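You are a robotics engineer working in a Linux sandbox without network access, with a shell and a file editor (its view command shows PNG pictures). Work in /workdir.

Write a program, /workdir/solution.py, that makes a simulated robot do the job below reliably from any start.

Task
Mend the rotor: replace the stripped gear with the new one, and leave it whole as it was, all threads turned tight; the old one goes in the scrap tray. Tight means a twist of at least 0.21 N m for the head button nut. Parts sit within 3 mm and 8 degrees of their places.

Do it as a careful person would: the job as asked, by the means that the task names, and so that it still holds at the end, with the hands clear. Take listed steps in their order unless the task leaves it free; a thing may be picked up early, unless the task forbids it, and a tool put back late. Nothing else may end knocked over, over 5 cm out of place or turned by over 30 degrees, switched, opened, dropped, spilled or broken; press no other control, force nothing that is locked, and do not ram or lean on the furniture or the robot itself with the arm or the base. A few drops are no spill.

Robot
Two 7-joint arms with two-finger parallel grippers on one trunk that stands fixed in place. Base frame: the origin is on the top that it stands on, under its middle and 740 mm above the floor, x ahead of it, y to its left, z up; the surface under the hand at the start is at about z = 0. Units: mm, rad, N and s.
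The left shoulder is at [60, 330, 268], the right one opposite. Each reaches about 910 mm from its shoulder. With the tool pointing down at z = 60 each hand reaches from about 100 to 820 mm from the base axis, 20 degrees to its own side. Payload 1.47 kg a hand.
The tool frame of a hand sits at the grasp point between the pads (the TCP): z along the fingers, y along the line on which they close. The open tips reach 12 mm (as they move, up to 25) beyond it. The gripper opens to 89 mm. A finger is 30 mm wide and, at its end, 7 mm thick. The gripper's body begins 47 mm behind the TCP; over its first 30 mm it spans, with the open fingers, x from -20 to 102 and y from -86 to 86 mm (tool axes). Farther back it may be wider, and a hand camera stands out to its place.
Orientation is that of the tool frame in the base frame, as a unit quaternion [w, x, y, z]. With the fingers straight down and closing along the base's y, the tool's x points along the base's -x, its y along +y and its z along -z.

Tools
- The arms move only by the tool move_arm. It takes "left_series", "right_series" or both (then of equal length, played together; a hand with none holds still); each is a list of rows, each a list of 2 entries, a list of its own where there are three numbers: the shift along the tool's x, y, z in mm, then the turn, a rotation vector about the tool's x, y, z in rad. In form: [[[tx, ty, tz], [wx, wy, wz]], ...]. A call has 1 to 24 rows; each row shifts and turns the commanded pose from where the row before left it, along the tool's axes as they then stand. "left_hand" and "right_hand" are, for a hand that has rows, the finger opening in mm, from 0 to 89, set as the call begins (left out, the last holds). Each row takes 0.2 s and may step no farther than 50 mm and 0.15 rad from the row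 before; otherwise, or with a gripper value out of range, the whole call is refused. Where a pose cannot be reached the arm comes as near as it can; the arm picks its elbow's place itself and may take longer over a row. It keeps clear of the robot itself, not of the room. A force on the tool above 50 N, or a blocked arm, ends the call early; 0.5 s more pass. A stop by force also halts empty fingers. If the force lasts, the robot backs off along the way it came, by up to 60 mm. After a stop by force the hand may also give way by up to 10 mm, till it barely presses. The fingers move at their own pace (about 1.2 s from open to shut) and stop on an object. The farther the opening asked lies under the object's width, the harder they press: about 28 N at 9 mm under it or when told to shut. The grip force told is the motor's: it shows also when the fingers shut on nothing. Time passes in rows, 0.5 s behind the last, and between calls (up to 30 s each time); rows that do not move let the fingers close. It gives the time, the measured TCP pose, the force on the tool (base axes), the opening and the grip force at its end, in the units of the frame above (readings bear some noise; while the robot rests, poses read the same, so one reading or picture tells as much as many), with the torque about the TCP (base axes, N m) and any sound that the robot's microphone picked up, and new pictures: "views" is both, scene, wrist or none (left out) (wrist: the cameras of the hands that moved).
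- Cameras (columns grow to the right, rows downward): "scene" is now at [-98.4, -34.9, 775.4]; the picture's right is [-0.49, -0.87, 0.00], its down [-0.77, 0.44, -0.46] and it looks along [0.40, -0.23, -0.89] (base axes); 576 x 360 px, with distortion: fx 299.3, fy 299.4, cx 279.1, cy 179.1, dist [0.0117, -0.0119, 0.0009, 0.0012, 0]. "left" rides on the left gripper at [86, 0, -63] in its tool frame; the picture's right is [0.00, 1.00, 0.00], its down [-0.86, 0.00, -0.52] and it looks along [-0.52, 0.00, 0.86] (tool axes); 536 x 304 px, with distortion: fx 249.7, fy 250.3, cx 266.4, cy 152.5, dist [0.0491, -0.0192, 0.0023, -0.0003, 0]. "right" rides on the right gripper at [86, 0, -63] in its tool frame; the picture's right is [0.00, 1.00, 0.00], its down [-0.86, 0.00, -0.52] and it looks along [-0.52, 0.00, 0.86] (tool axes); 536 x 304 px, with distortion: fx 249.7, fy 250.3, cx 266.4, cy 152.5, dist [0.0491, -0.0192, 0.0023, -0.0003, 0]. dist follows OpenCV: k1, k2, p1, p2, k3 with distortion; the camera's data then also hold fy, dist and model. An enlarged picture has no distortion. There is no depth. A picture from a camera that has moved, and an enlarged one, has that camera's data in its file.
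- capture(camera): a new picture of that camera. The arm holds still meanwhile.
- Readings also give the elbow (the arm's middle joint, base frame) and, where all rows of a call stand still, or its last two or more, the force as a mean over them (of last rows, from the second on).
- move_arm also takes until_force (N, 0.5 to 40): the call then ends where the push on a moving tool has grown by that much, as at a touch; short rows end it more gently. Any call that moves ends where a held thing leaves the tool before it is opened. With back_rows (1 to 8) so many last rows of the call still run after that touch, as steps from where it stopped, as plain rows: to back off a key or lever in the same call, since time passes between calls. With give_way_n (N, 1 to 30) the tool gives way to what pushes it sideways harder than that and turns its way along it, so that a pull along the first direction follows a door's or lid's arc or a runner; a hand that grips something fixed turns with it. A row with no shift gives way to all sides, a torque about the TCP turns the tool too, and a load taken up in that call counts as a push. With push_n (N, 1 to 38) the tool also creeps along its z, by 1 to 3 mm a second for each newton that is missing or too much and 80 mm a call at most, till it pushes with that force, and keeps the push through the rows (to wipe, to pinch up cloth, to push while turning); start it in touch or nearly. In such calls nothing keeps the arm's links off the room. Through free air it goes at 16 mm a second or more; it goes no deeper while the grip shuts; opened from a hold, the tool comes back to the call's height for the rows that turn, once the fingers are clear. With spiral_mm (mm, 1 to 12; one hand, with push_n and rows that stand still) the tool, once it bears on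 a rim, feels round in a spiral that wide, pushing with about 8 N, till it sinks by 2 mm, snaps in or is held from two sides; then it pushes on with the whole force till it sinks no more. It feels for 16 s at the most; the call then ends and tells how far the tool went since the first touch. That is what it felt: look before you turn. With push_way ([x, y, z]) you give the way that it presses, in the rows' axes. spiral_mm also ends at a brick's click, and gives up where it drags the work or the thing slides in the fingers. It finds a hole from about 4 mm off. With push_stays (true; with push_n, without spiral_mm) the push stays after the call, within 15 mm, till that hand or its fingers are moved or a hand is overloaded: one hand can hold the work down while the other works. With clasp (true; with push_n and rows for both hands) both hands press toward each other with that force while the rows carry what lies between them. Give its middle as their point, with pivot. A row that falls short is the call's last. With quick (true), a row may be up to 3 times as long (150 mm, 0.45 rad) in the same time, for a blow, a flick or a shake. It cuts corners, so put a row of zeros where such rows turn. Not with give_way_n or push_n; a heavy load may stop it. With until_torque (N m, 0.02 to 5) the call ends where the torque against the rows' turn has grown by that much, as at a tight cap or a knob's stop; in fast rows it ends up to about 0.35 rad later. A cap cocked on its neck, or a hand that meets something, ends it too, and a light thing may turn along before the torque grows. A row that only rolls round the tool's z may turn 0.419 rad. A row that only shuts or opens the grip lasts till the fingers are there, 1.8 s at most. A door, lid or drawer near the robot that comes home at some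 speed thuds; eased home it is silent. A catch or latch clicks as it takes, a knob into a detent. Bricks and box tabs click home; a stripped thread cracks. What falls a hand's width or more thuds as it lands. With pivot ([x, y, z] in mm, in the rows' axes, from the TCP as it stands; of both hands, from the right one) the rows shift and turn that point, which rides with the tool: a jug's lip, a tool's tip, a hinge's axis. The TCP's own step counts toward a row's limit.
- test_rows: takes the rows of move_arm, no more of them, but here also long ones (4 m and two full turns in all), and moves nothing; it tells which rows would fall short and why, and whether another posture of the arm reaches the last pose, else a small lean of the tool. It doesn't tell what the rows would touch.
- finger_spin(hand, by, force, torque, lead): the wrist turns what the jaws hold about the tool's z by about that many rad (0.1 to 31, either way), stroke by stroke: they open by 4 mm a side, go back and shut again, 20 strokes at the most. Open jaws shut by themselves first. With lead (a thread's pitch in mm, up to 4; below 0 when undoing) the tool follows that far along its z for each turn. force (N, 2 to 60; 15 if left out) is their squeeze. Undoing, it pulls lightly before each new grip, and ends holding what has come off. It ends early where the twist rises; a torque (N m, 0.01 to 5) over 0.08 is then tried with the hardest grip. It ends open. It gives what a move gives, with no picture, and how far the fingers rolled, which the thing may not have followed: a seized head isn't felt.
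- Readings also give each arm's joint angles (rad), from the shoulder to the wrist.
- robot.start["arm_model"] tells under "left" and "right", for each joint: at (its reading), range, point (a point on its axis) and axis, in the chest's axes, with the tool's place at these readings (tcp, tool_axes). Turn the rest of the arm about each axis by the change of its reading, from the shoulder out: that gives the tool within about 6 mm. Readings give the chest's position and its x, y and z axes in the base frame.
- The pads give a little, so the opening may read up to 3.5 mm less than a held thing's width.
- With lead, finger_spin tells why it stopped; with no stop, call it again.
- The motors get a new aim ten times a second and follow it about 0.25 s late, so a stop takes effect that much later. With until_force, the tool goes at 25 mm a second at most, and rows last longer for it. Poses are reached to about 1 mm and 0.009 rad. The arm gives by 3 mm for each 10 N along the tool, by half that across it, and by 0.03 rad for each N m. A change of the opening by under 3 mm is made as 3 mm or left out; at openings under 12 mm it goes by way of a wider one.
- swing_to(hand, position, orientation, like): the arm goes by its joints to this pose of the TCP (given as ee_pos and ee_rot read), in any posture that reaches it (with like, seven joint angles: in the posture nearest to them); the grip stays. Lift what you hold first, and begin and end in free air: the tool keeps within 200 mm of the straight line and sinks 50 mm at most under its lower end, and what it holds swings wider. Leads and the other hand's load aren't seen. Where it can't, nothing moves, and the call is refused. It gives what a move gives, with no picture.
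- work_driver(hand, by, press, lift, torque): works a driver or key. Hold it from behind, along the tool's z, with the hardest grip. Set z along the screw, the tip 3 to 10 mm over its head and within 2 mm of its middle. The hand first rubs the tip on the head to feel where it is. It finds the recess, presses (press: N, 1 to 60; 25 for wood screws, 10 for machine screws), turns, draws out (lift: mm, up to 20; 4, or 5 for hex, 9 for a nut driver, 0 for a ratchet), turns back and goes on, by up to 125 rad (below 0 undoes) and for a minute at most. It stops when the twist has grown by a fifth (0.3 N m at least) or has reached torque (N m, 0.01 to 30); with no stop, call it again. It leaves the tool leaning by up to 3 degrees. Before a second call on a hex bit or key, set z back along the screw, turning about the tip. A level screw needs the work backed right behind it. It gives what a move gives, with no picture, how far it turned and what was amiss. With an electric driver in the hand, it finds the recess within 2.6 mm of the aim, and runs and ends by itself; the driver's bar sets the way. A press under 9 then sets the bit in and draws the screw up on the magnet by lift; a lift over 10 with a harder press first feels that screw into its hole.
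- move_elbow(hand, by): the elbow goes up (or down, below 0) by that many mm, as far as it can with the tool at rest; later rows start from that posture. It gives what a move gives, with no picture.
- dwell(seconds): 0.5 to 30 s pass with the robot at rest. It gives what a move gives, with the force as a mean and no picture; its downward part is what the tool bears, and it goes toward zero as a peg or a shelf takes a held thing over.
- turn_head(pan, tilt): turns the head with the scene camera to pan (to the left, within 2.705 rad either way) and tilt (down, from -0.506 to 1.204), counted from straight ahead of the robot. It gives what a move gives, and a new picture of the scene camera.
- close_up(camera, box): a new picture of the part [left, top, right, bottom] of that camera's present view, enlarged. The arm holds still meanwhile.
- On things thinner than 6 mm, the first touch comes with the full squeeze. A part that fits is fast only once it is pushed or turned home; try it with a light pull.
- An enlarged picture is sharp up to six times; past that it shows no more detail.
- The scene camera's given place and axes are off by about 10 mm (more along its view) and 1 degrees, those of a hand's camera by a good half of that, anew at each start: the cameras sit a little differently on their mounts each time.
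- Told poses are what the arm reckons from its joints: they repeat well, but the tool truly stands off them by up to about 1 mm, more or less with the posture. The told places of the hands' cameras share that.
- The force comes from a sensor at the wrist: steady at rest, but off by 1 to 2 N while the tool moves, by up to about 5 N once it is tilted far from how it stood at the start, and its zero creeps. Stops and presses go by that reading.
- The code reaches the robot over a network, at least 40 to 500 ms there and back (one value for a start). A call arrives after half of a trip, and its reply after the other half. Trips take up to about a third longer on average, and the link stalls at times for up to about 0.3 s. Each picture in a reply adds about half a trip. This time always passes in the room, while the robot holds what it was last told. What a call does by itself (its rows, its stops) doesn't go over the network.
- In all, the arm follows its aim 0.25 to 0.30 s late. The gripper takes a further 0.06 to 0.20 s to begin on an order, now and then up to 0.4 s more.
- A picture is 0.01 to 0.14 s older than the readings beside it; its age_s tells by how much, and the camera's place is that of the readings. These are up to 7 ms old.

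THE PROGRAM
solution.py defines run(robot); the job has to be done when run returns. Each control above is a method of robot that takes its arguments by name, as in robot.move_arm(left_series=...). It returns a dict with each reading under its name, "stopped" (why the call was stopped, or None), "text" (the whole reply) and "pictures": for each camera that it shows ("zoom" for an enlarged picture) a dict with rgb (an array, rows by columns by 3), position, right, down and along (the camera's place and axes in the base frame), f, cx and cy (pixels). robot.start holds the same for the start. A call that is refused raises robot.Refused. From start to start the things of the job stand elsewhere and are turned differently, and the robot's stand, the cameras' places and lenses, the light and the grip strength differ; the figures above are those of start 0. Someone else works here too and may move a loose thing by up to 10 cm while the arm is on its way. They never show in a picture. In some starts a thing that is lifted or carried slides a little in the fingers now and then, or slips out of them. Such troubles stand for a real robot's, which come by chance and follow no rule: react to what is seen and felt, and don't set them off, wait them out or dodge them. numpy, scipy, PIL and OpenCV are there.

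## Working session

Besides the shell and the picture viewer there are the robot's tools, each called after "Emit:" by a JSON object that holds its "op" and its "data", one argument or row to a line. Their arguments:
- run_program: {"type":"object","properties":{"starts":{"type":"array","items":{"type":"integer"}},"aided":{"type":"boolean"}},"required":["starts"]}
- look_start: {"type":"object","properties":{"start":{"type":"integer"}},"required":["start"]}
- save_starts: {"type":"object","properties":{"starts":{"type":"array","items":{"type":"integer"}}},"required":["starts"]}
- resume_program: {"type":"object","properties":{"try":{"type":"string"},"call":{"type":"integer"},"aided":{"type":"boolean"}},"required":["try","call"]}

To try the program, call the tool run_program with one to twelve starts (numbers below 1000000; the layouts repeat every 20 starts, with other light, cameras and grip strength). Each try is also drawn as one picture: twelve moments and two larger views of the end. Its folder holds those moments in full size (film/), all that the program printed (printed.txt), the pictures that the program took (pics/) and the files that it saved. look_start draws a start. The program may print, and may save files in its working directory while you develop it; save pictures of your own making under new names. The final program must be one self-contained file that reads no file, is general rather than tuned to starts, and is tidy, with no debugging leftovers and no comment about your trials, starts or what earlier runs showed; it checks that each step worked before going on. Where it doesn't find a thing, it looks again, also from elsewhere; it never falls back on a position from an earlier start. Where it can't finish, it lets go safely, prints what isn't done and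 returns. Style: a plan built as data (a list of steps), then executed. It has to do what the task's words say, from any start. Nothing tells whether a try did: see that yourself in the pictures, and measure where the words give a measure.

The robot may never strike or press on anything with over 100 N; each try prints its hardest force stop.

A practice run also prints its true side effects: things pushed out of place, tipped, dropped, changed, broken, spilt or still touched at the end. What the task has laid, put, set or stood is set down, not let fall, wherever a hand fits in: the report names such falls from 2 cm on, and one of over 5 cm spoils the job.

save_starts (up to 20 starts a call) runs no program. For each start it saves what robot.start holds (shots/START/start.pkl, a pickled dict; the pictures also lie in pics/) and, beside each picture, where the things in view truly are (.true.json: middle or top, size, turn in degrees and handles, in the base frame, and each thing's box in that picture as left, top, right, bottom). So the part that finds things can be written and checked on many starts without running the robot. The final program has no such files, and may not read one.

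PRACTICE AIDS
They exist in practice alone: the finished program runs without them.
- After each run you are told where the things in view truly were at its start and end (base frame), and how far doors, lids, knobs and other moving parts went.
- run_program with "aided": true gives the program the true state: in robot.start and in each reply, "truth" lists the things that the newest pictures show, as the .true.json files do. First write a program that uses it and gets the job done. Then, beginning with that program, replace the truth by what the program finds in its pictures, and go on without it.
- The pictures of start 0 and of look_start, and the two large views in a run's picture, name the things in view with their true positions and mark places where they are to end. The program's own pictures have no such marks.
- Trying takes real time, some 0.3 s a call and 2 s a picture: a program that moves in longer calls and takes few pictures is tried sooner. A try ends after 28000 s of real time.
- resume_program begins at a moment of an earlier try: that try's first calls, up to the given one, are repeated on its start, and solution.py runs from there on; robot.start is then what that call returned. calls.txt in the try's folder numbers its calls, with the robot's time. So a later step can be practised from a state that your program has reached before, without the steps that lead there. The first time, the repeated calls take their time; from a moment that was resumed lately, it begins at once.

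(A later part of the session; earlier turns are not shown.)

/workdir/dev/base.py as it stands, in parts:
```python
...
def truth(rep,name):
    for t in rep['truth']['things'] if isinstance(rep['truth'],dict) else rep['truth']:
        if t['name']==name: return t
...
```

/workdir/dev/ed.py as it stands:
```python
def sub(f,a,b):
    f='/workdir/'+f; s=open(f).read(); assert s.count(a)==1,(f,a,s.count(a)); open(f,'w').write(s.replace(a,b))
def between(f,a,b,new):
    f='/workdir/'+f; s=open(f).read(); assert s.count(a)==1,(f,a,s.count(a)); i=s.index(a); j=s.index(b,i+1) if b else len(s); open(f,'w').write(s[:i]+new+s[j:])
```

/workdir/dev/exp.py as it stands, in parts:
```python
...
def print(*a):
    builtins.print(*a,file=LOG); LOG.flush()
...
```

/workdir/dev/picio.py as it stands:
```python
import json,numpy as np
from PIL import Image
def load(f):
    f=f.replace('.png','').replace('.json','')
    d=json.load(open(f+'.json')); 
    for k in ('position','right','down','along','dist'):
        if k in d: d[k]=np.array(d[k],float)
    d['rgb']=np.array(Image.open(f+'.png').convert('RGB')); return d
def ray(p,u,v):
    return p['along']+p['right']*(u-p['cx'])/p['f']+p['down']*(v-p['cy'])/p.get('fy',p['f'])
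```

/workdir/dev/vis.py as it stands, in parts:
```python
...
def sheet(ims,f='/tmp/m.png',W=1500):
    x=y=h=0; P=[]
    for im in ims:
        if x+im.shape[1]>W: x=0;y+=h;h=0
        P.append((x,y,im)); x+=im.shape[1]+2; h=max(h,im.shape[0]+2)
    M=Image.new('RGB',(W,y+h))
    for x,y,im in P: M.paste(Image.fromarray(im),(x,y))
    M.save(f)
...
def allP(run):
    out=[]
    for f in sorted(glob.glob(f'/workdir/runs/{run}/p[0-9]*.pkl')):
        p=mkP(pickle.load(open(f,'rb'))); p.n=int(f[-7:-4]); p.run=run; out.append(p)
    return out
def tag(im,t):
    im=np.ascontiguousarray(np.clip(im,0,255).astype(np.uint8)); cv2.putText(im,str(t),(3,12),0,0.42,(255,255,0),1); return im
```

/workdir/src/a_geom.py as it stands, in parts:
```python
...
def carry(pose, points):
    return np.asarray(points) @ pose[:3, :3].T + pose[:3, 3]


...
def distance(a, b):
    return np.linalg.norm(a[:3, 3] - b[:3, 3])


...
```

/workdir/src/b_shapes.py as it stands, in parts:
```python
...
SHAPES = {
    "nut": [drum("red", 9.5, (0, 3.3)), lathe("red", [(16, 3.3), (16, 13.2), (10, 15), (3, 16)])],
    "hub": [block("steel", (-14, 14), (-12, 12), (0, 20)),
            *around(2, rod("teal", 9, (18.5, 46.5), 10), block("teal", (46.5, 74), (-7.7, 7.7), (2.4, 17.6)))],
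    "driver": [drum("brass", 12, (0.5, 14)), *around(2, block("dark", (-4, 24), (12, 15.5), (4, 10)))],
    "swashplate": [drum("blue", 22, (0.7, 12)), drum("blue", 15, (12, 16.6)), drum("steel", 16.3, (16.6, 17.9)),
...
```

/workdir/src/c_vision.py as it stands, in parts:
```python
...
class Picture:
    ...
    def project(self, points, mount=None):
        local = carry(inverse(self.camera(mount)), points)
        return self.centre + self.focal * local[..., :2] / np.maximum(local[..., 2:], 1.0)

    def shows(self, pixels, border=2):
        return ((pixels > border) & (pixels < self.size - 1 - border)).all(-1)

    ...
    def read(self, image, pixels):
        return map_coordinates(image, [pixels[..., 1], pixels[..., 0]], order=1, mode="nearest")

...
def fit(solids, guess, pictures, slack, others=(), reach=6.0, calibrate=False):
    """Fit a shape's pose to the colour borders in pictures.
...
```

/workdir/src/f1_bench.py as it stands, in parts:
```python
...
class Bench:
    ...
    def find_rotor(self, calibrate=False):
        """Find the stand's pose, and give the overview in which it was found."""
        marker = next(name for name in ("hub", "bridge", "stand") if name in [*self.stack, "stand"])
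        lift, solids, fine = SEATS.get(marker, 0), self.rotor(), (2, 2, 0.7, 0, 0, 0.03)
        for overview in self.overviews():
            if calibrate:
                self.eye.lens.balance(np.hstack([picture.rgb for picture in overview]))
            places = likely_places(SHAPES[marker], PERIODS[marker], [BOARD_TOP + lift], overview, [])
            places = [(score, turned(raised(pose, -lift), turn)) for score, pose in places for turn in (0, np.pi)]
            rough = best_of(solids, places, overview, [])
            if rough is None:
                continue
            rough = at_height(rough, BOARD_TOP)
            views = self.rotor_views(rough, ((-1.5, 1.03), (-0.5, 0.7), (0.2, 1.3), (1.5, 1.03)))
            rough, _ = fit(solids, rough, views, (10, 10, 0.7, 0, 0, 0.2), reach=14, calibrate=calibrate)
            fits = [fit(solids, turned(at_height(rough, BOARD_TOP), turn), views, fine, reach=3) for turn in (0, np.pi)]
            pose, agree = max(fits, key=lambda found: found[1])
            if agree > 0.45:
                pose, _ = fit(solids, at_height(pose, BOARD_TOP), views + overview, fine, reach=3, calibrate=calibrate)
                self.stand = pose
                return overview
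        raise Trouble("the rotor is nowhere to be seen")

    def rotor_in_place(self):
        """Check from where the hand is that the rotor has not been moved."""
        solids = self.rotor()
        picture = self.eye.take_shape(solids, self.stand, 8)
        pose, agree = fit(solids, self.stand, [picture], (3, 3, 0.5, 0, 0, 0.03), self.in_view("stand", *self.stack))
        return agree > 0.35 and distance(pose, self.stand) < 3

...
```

```bash
cd /workdir; python3 - <<'E'
exec(open('/workdir/dev/vis.py').read())
ims=[]
def crop(p,n,sp=8,k=2):
    a=p.project(carry(p.truth[n],np.concatenate([s.points for s in SHAPES[n]])))
    lo=np.maximum(a.min(0)-sp,0).astype(int); hi=(a.max(0)+sp).astype(int)
    im=np.clip(p.rgb,0,255).astype(np.uint8)[lo[1]:hi[1],lo[0]:hi[0]]
    return tag(cv2.resize(im,None,fx=k,fy=k,interpolation=cv2.INTER_CUBIC),f"{p.n} {p.raw[n]['tilt']}")
PP=allP('021_start17')
for p in PP:
    if p.label[-1] in('locate','still_there') and 'hub' in p.fresh and p.truth['hub'][2,3]<20 and p.shows(p.project(p.truth['hub'][:3,3]),60): ims.append(crop(p,'hub',k=1.6))
sheet(ims)
E
```

```text
(no output)
```

View /tmp/m.png

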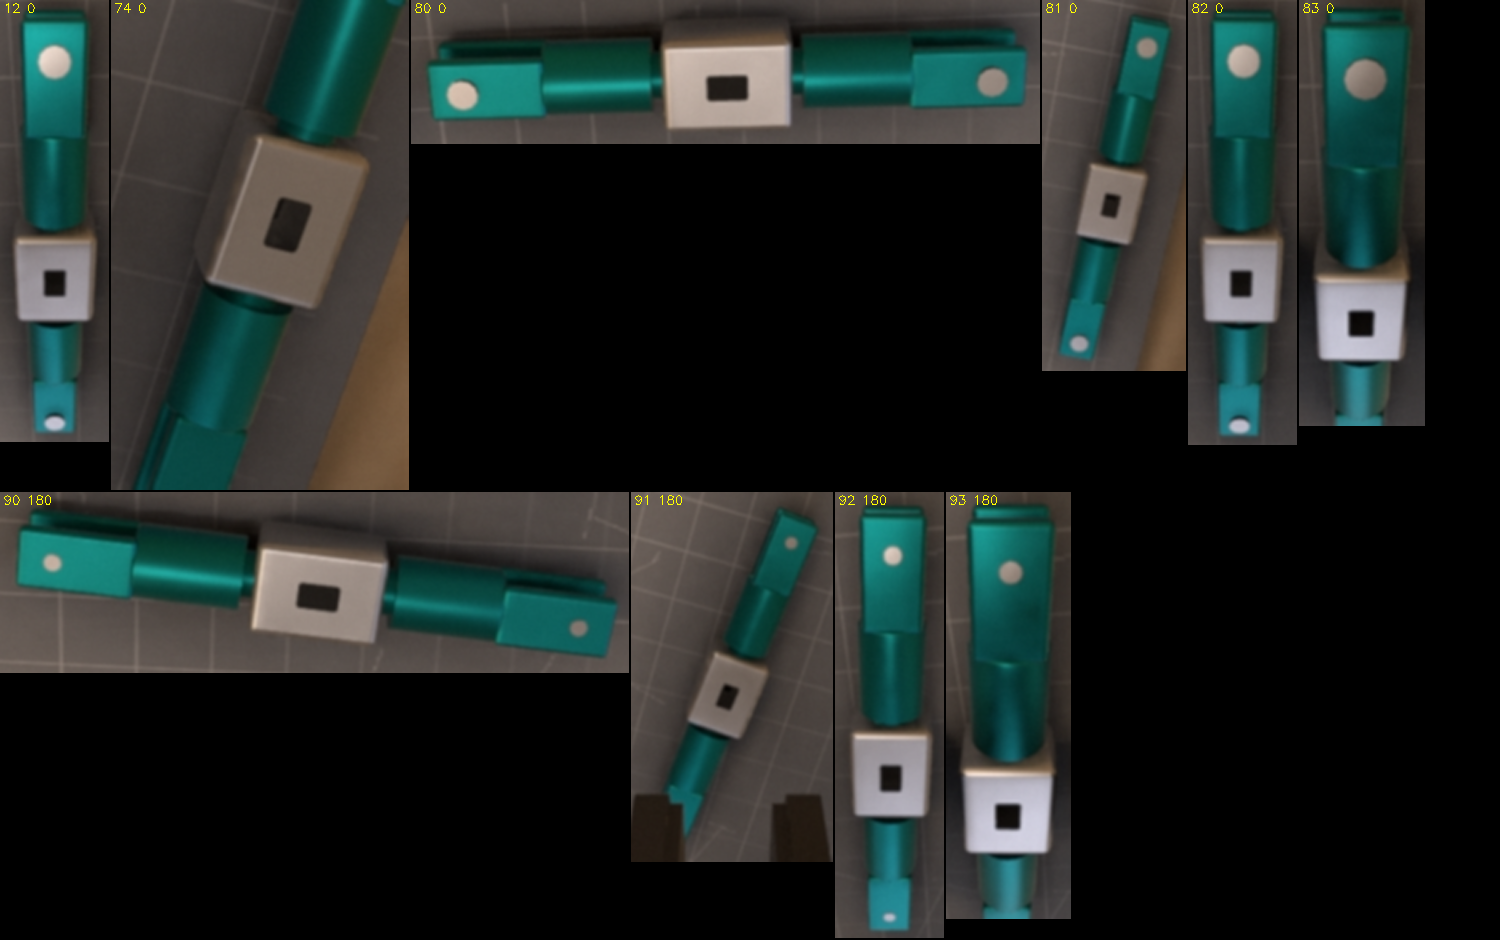

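```bash
cd /workdir; sed -n 1036,1064p runs/021_start17/log.txt | cut -c1-230; for r in runs/01[678]_* runs/021_*; do grep -H "slipped" $r/printed.txt | cut -c1-100; done
```

```text
     #327 t577.4 move_ n1 d[-0. -0. 45.] w[-0. -0. -0.] {'until_force': 5} p[383.7, 60.8, 36.5] F[0.1, 0.3, -0.6] Mz-0.01 gap38.1/0.1 q7 -0.833  
    > still_there hub
     #328 t577.4 close_up 
        pic 83
        fit 5s/1p agree 0.86 d[-1.4 -0.  -0.1] w[ 0.   0.  -0.1] -> [383.9  62.4   8.9 -89.5   0. ]
    < still_there True [383.9  61.    9.  -89.4   0. ] err [-0.1 -0.   0. ] 0.6
    #329 t579.0 move_ n1 d[0. 0. 0.] w[0. 0. 0.] {'right_hand': 13.0} p[384.0, 60.9, 37.7] F[0.0, 0.0, 0.0] Mz-0.01 gap24.1/28.0 q7 -0.833  
    #330 t580.0 move_ n2 d[  0.   0. -20.] w[ 0.  0. -0.]  p[383.9, 60.8, 57.1] F[0.2, 0.3, -1.5] Mz0.0 gap24.1/27.9 q7 -0.819  
          ~ hub [384.  61.  28. -89.] tilt 0
   < pick_up  held hub [383.9  60.9  28.4 -89.4   0. ] err [-0.1 -0.1  0.4] -0.4
  < get_hold  held hub [383.9  60.9  28.4 -89.4   0. ] err [-0.1 -0.1  0.4] -0.4
 < take_for_mounting  held hub [383.9  60.9  28.4 -89.4   0. ] err [-0.1 -0.1  0.4] -0.4
 > slide_on hub
  > over_mast hub [  0.1  -0.   28.7 180.  180. ]
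   > carry_to [ 247.4 -185.5  240.    73.   180. ]
    #331 t581.5 move_ n21 d[-261.5 -101.8 -182.7] w[ 0.   -0.    0.31]  p[356.8, 12.2, 79.3] F[0.3, 0.3, -0.3] Mz0.0 gap12.9/0.0 q7 -0.735  STOP stopped in row 5 (right hand): the held thing left the tool; the commanded pose is no
          ~ hub [324.  50.   9. -94.] tilt 180
          DRIFT hub [ 35.8 -34.9  41.6] tilt 180 yaw -1
    RAISED Trouble('stopped in row 5 (right hand): the held thing left the tool; the commanded pose is now the measured one')
   RAISED Trouble('stopped in row 5 (right hand): the held thing left the tool; the commanded pose is now the measured one')
  RAISED Trouble('stopped in row 5 (right hand): the held thing left the tool; the commanded pose is now the measured one')
 RAISED Trouble('stopped in row 5 (right hand): the held thing left the tool; the commanded pose is now the measured one')
> recover hub
 #332 t582.9 move_ n4 d[0. 0. 0.] w[0. 0. 0.]  p[356.9, 12.2, 79.2] F[0.4, 0.2, -0.5] Mz0.0 gap12.9/0.0 q7 -0.733  
       DRIFT hub [ 35.9 -34.7  41.6] tilt 180 yaw -1
 #333 t585.4 move_ n9 d[   0.7    0.7 -160.7] w[-0.  0.  0.]  p[357.3, 11.8, 240.4] F[0.2, 0.2, -0.7] Mz-0.01 gap12.9/0.1 q7 -0.653  
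 > find_on_mast hub
  #334 t588.8 move_ n14 d[-159.4  105.6  -29.9] w[-0.07  0.06  1.86]  p[284.2, -198.7, 266.1] F[-0.2, 0.3, -0.3] Mz-0.02 gap12.9/0.1 q7 1.002  
  #335 t588.8 close_up 
runs/016_start11/printed.txt:Stopped at set_aside ['bridge']: the bridge has slipped from the finger
runs/016_start5/printed.txt:Stopped at scrap ['old gear']: the old gear has slipped from the fingers
runs/016_start6/printed.txt:Stopped at set_aside ['swashplate']: the swashplate has slipped from the
runs/017_start5/printed.txt:set_aside swashplate: the swashplate has slipped from the fingers
runs/018_start16/printed.txt:set_aside collar: the collar has slipped from the fingers
runs/018_start6/printed.txt:set_aside bridge: the bridge has slipped from the fingers
runs/018_start9/printed.txt:set_aside collar: the collar has slipped from the fingers
runs/021_start6/printed.txt:set_aside collar: the collar has slipped from the fingers
```

```bash
cd /workdir; for r in runs/01[2-9]_* runs/02*_*; do grep -H "slipped\|left the tool" $r/printed.txt | cut -c6-75; done; grep -h -o "[a-z ]* \[[^]]*\] tilt [0-9]*" runs/01[5-9]_*/log.txt runs/02*_*/log.txt | awk '$NF>15' | sort | uniq -c | sort -rn | head -30; cat runs/021_start17/printed.txt; python3 - <<'E'
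import json,glob
d=json.load(open(glob.glob('/workdir/shots/0/pics/*scene*.true.json')[0]))
for t in (d['things'] if isinstance(d,dict) else d): print(t)
E
```

```text
016_start11/printed.txt:Stopped at set_aside ['bridge']: the bridge ha
016_start5/printed.txt:Stopped at scrap ['old gear']: the old gear has
016_start6/printed.txt:Stopped at set_aside ['swashplate']: the swashp
017_start5/printed.txt:set_aside swashplate: the swashplate has slippe
018_start11/printed.txt:mount bridge: stopped in row 7 (right hand): t
018_start11/printed.txt:start_thread nut: stopped in row 6 (right hand
018_start16/printed.txt:set_aside collar: the collar has slipped from 
018_start17/printed.txt:mount bridge: stopped in row 5 (right hand): t
018_start17/printed.txt:mount hub: stopped in row 6 (right hand): the 
018_start6/printed.txt:set_aside bridge: the bridge has slipped from t
018_start9/printed.txt:set_aside collar: the collar has slipped from t
021_start11/printed.txt:start_thread nut: stopped in row 8 (right hand
021_start17/printed.txt:mount new gear: stopped in row 4 (right hand):
021_start17/printed.txt:mount hub: stopped in row 5 (right hand): the 
021_start5/printed.txt:mount driver: stopped in row 22 (right hand): t
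021_start6/printed.txt:set_aside collar: the collar has slipped from t
021_start6/printed.txt:start_thread nut: stopped in row 5 (right hand)
021_start9/printed.txt:mount new gear: stopped in row 6 (right hand): 
      2  swashplate [ 0.2 -0.8 25.9] tilt 
      2  old gear [-3.2  0.3  1.7] tilt 
      2  old gear [ 0.   0.3 -3.1] tilt 
      2  hub [ 271. -181.  223. -134.] tilt 16
      2  bridge [-0.1 -1.3 28.8] tilt 
      2  bridge [ 198.  -130.5  318.   180. ] tilt 22
      1  swashplate [0.8 0.6 3.7] tilt 
      1  swashplate [0.7 0.6 3.9] tilt 
      1  swashplate [0.4 0.7 3.9] tilt 
      1  swashplate [0.3 0.2 4.5] tilt 
      1  swashplate [0.3 0.2 3.7] tilt 
      1  swashplate [0.3 0.1 3.7] tilt 
      1  swashplate [0.2 0.4 3.4] tilt 
      1  swashplate [0.1 0.3 4.2] tilt 
      1  swashplate [0.1 0.2 3.7] tilt 
      1  swashplate [0.  0.5 3.5] tilt 
      1  swashplate [0.  0.  3.7] tilt 
      1  swashplate [-3.1 -1.2 -0.2] tilt 
      1  swashplate [-2.9  1.7 -1.3] tilt 
      1  swashplate [-2.5 -0.   0.1] tilt 
      1  swashplate [-2.5  0.4  0.2] tilt 
      1  swashplate [-2.4  2.  -0.7] tilt 
      1  swashplate [-2.   2.5 -0.9] tilt 
      1  swashplate [-1.2  0.4  3.6] tilt 
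      1  swashplate [-1.2  0.4  3.5] tilt 
      1  swashplate [-1.1  1.2  3.5] tilt 
      1  swashplate [-1.1  0.3  4.4] tilt 
      1  swashplate [-0.9 -0.3  4.1] tilt 
      1  swashplate [-0.8  0.3  3.5] tilt 
      1  swashplate [-0.7  0.5  3.9] tilt 
mount new gear: stopped in row 4 (right hand): the held thing left the tool; the commanded pose is now the measured one
mount hub: stopped in row 5 (right hand): the held thing left the tool; the commanded pose is now the measured one
The nut is tight at 0.30 N m.
The rotor is mended.
t 810.7 calls 469 pics 111
{'name': 'mast stand', 'centre': [282.0, -247.0, 88.0], 'size': [170.0, 120.0, 157.0], 'yaw': -72.0, 'tilt': 0, 'foot_top_z': [9.0, 166.0], 'box': [238, 142, 303, 203]}
{'name': 'tail drive gear', 'centre': [282.0, -247.0, 39.0], 'size': [72.0, 72.0, 8.0], 'yaw': -72.0, 'tilt': 0, 'foot_top_z': [35.0, 43.0], 'box': [266, 159, 286, 177]}
{'name': 'new gear', 'centre': [198.0, -52.0, 20.0], 'size': [100.0, 100.0, 22.0], 'yaw': -43.0, 'tilt': 0, 'foot_top_z': [9.0, 31.0], 'box': [205, 208, 243, 246]}
{'name': 'bearing bridge', 'centre': [294.0, -243.0, 96.0], 'size': [152.0, 55.0, 34.0], 'yaw': -72.0, 'tilt': 0, 'foot_top_z': [79.0, 113.0], 'box': [249, 138, 296, 181]}
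{'name': 'swashplate', 'centre': [294.0, -244.0, 105.0], 'size': [44.0, 68.0, 24.0], 'yaw': -72.0, 'tilt': 0, 'foot_top_z': [93.0, 117.0], 'box': [260, 145, 283, 164]}
{'name': 'swash driver', 'centre': [282.0, -247.0, 124.0], 'size': [48.0, 31.0, 14.0], 'yaw': -72.0, 'tilt': 0, 'foot_top_z': [117.0, 131.0], 'box': [270, 150, 279, 160]}
{'name': 'rotor hub', 'centre': [282.0, -247.0, 145.0], 'size': [148.0, 24.0, 20.0], 'yaw': -72.0, 'tilt': 0, 'foot_top_z': [135.0, 155.0], 'box': [250, 126, 294, 167]}
{'name': 'head button nut', 'centre': [282.0, -247.0, 163.0], 'size': [32.0, 32.0, 16.0], 'yaw': -72.0, 'tilt': 0, 'foot_top_z': [155.0, 171.0], 'box': [267, 135, 279, 148]}
{'name': 'stripped gear', 'centre': [282.0, -247.0, 54.0], 'size': [100.0, 100.0, 22.0], 'yaw': -72.0, 'tilt': 0, 'foot_top_z': [43.0, 65.0], 'box': [262, 155, 291, 182]}
{'name': 'scrap', 'top': [317.0, -430.0, 13.0], 'size': [134.0, 134.0], 'yaw': -90.0}
{'name': 'rotor leaflet', 'centre': [553.0, -145.0, 133.0], 'size': [420.0, 193.0, 265.0], 'yaw': -93.0, 'tilt': 0, 'foot_top_z': [0.0, 265.0], 'box': [91, 19, 277, 170]}
{'name': 'scrap tray', 'centre': [317.0, -430.0, 22.0], 'size': [140.0, 140.0, 25.0], 'yaw': -90.0, 'tilt': 0, 'foot_top_z': [9.0, 34.0], 'box': [292, 117, 314, 147]}
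{'name': 'grey kit board', 'centre': [287.0, -169.0, 11.0], 'size': [730.0, 280.0, 21.0], 'yaw': -90.0, 'tilt': 0, 'foot_top_z': [0.0, 21.0], 'box': [109, 110, 334, 294]}
```

```bash
cd /workdir; cp -r src src_v2; python3 - <<'E'
exec(open('dev/ed.py').read())
f='src/f1_bench.py'
sub(f,"        return agree > 0.35 and distance(pose, self.stand) < 3","        return agree > 0.35 and distance(pose, self.stand) < 5")
sub(f,"""            rough, _ = fit(solids, rough, views, (10, 10, 0.7, 0, 0, 0.2), reach=14, calibrate=calibrate)
""","""            rough, _ = fit(solids, rough, views, (10, 10, 0.7, 0, 0, 0.2), reach=14, calibrate=calibrate)
""")
E
grep -n "def hand" -A4 src/c_vision.py; grep -n "Picture(" src/*.py
```

```text
88:    def hand(self):
89-        spare = 1.5 if self.lens.mount.any() else 6.0
90-        return [(solid, self.tool) for solid in fingers(self.gap, spare)]
91-
92-
src/e_arm.py:177:        return Picture(reply["pictures"]["zoom"], self.arm.pose, self.arm.gap, self.lens)
```

```bash
cd /workdir; python3 - <<'E'
exec(open('/workdir/dev/vis.py').read())
ims=[]
def crop(p,n,r=(80,80),k=2):
    c=np.array(p.raw[n]['centre']); a=p.project(c+np.array([[i*r[0],j*r[1],l*12] for i in(-1,1) for j in(-1,1) for l in(-1,1)]))
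    lo=np.maximum(a.min(0),0).astype(int); hi=(a.max(0)).astype(int)
    im=np.clip(p.rgb*p.lens.gains*0.9,0,255).astype(np.uint8)[lo[1]:hi[1],lo[0]:hi[0]]
    return tag(cv2.resize(im,None,fx=k,fy=k,interpolation=cv2.INTER_CUBIC),f"{p.n} {p.raw[n]['tilt']}")
for run,n,r in(('018_start17','hub',(70,70)),('021_start5','driver',(30,30))):
  c=0
  for p in allP(run):
    if p.label[-1] in('locate','still_there') and n in p.fresh and p.raw[n]['tilt']>60 and c<4: ims.append(crop(p,n,r,k=1.7)); c+=1; print(p.n,p.raw[n])
sheet(ims)
E
```

```text
94 {'name': 'rotor hub', 'centre': [468.0, 34.0, 12.0], 'size': [148.0, 24.0, 20.0], 'yaw': -119.0, 'tilt': 91, 'foot_top_z': [0.0, 24.0]}
95 {'name': 'rotor hub', 'centre': [468.0, 34.0, 12.0], 'size': [148.0, 24.0, 20.0], 'yaw': -119.0, 'tilt': 91, 'foot_top_z': [0.0, 24.0]}
96 {'name': 'rotor hub', 'centre': [468.0, 34.0, 12.0], 'size': [148.0, 24.0, 20.0], 'yaw': -119.0, 'tilt': 91, 'foot_top_z': [0.0, 24.0]}
107 {'name': 'rotor hub', 'centre': [468.0, 34.0, 12.0], 'size': [148.0, 24.0, 20.0], 'yaw': -119.0, 'tilt': 91, 'foot_top_z': [0.0, 24.0]}
73 {'name': 'swash driver', 'centre': [175.0, -130.0, 16.0], 'size': [48.0, 31.0, 14.0], 'yaw': 149.0, 'tilt': 180, 'foot_top_z': [9.0, 23.0]}
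74 {'name': 'swash driver', 'centre': [175.0, -130.0, 16.0], 'size': [48.0, 31.0, 14.0], 'yaw': 149.0, 'tilt': 180, 'foot_top_z': [9.0, 23.0]}
75 {'name': 'swash driver', 'centre': [175.0, -130.0, 16.0], 'size': [48.0, 31.0, 14.0], 'yaw': 149.0, 'tilt': 180, 'foot_top_z': [9.0, 23.0]}
82 {'name': 'swash driver', 'centre': [175.0, -130.0, 16.0], 'size': [48.0, 31.0, 14.0], 'yaw': 149.0, 'tilt': 180, 'foot_top_z': [9.0, 23.0]}
```

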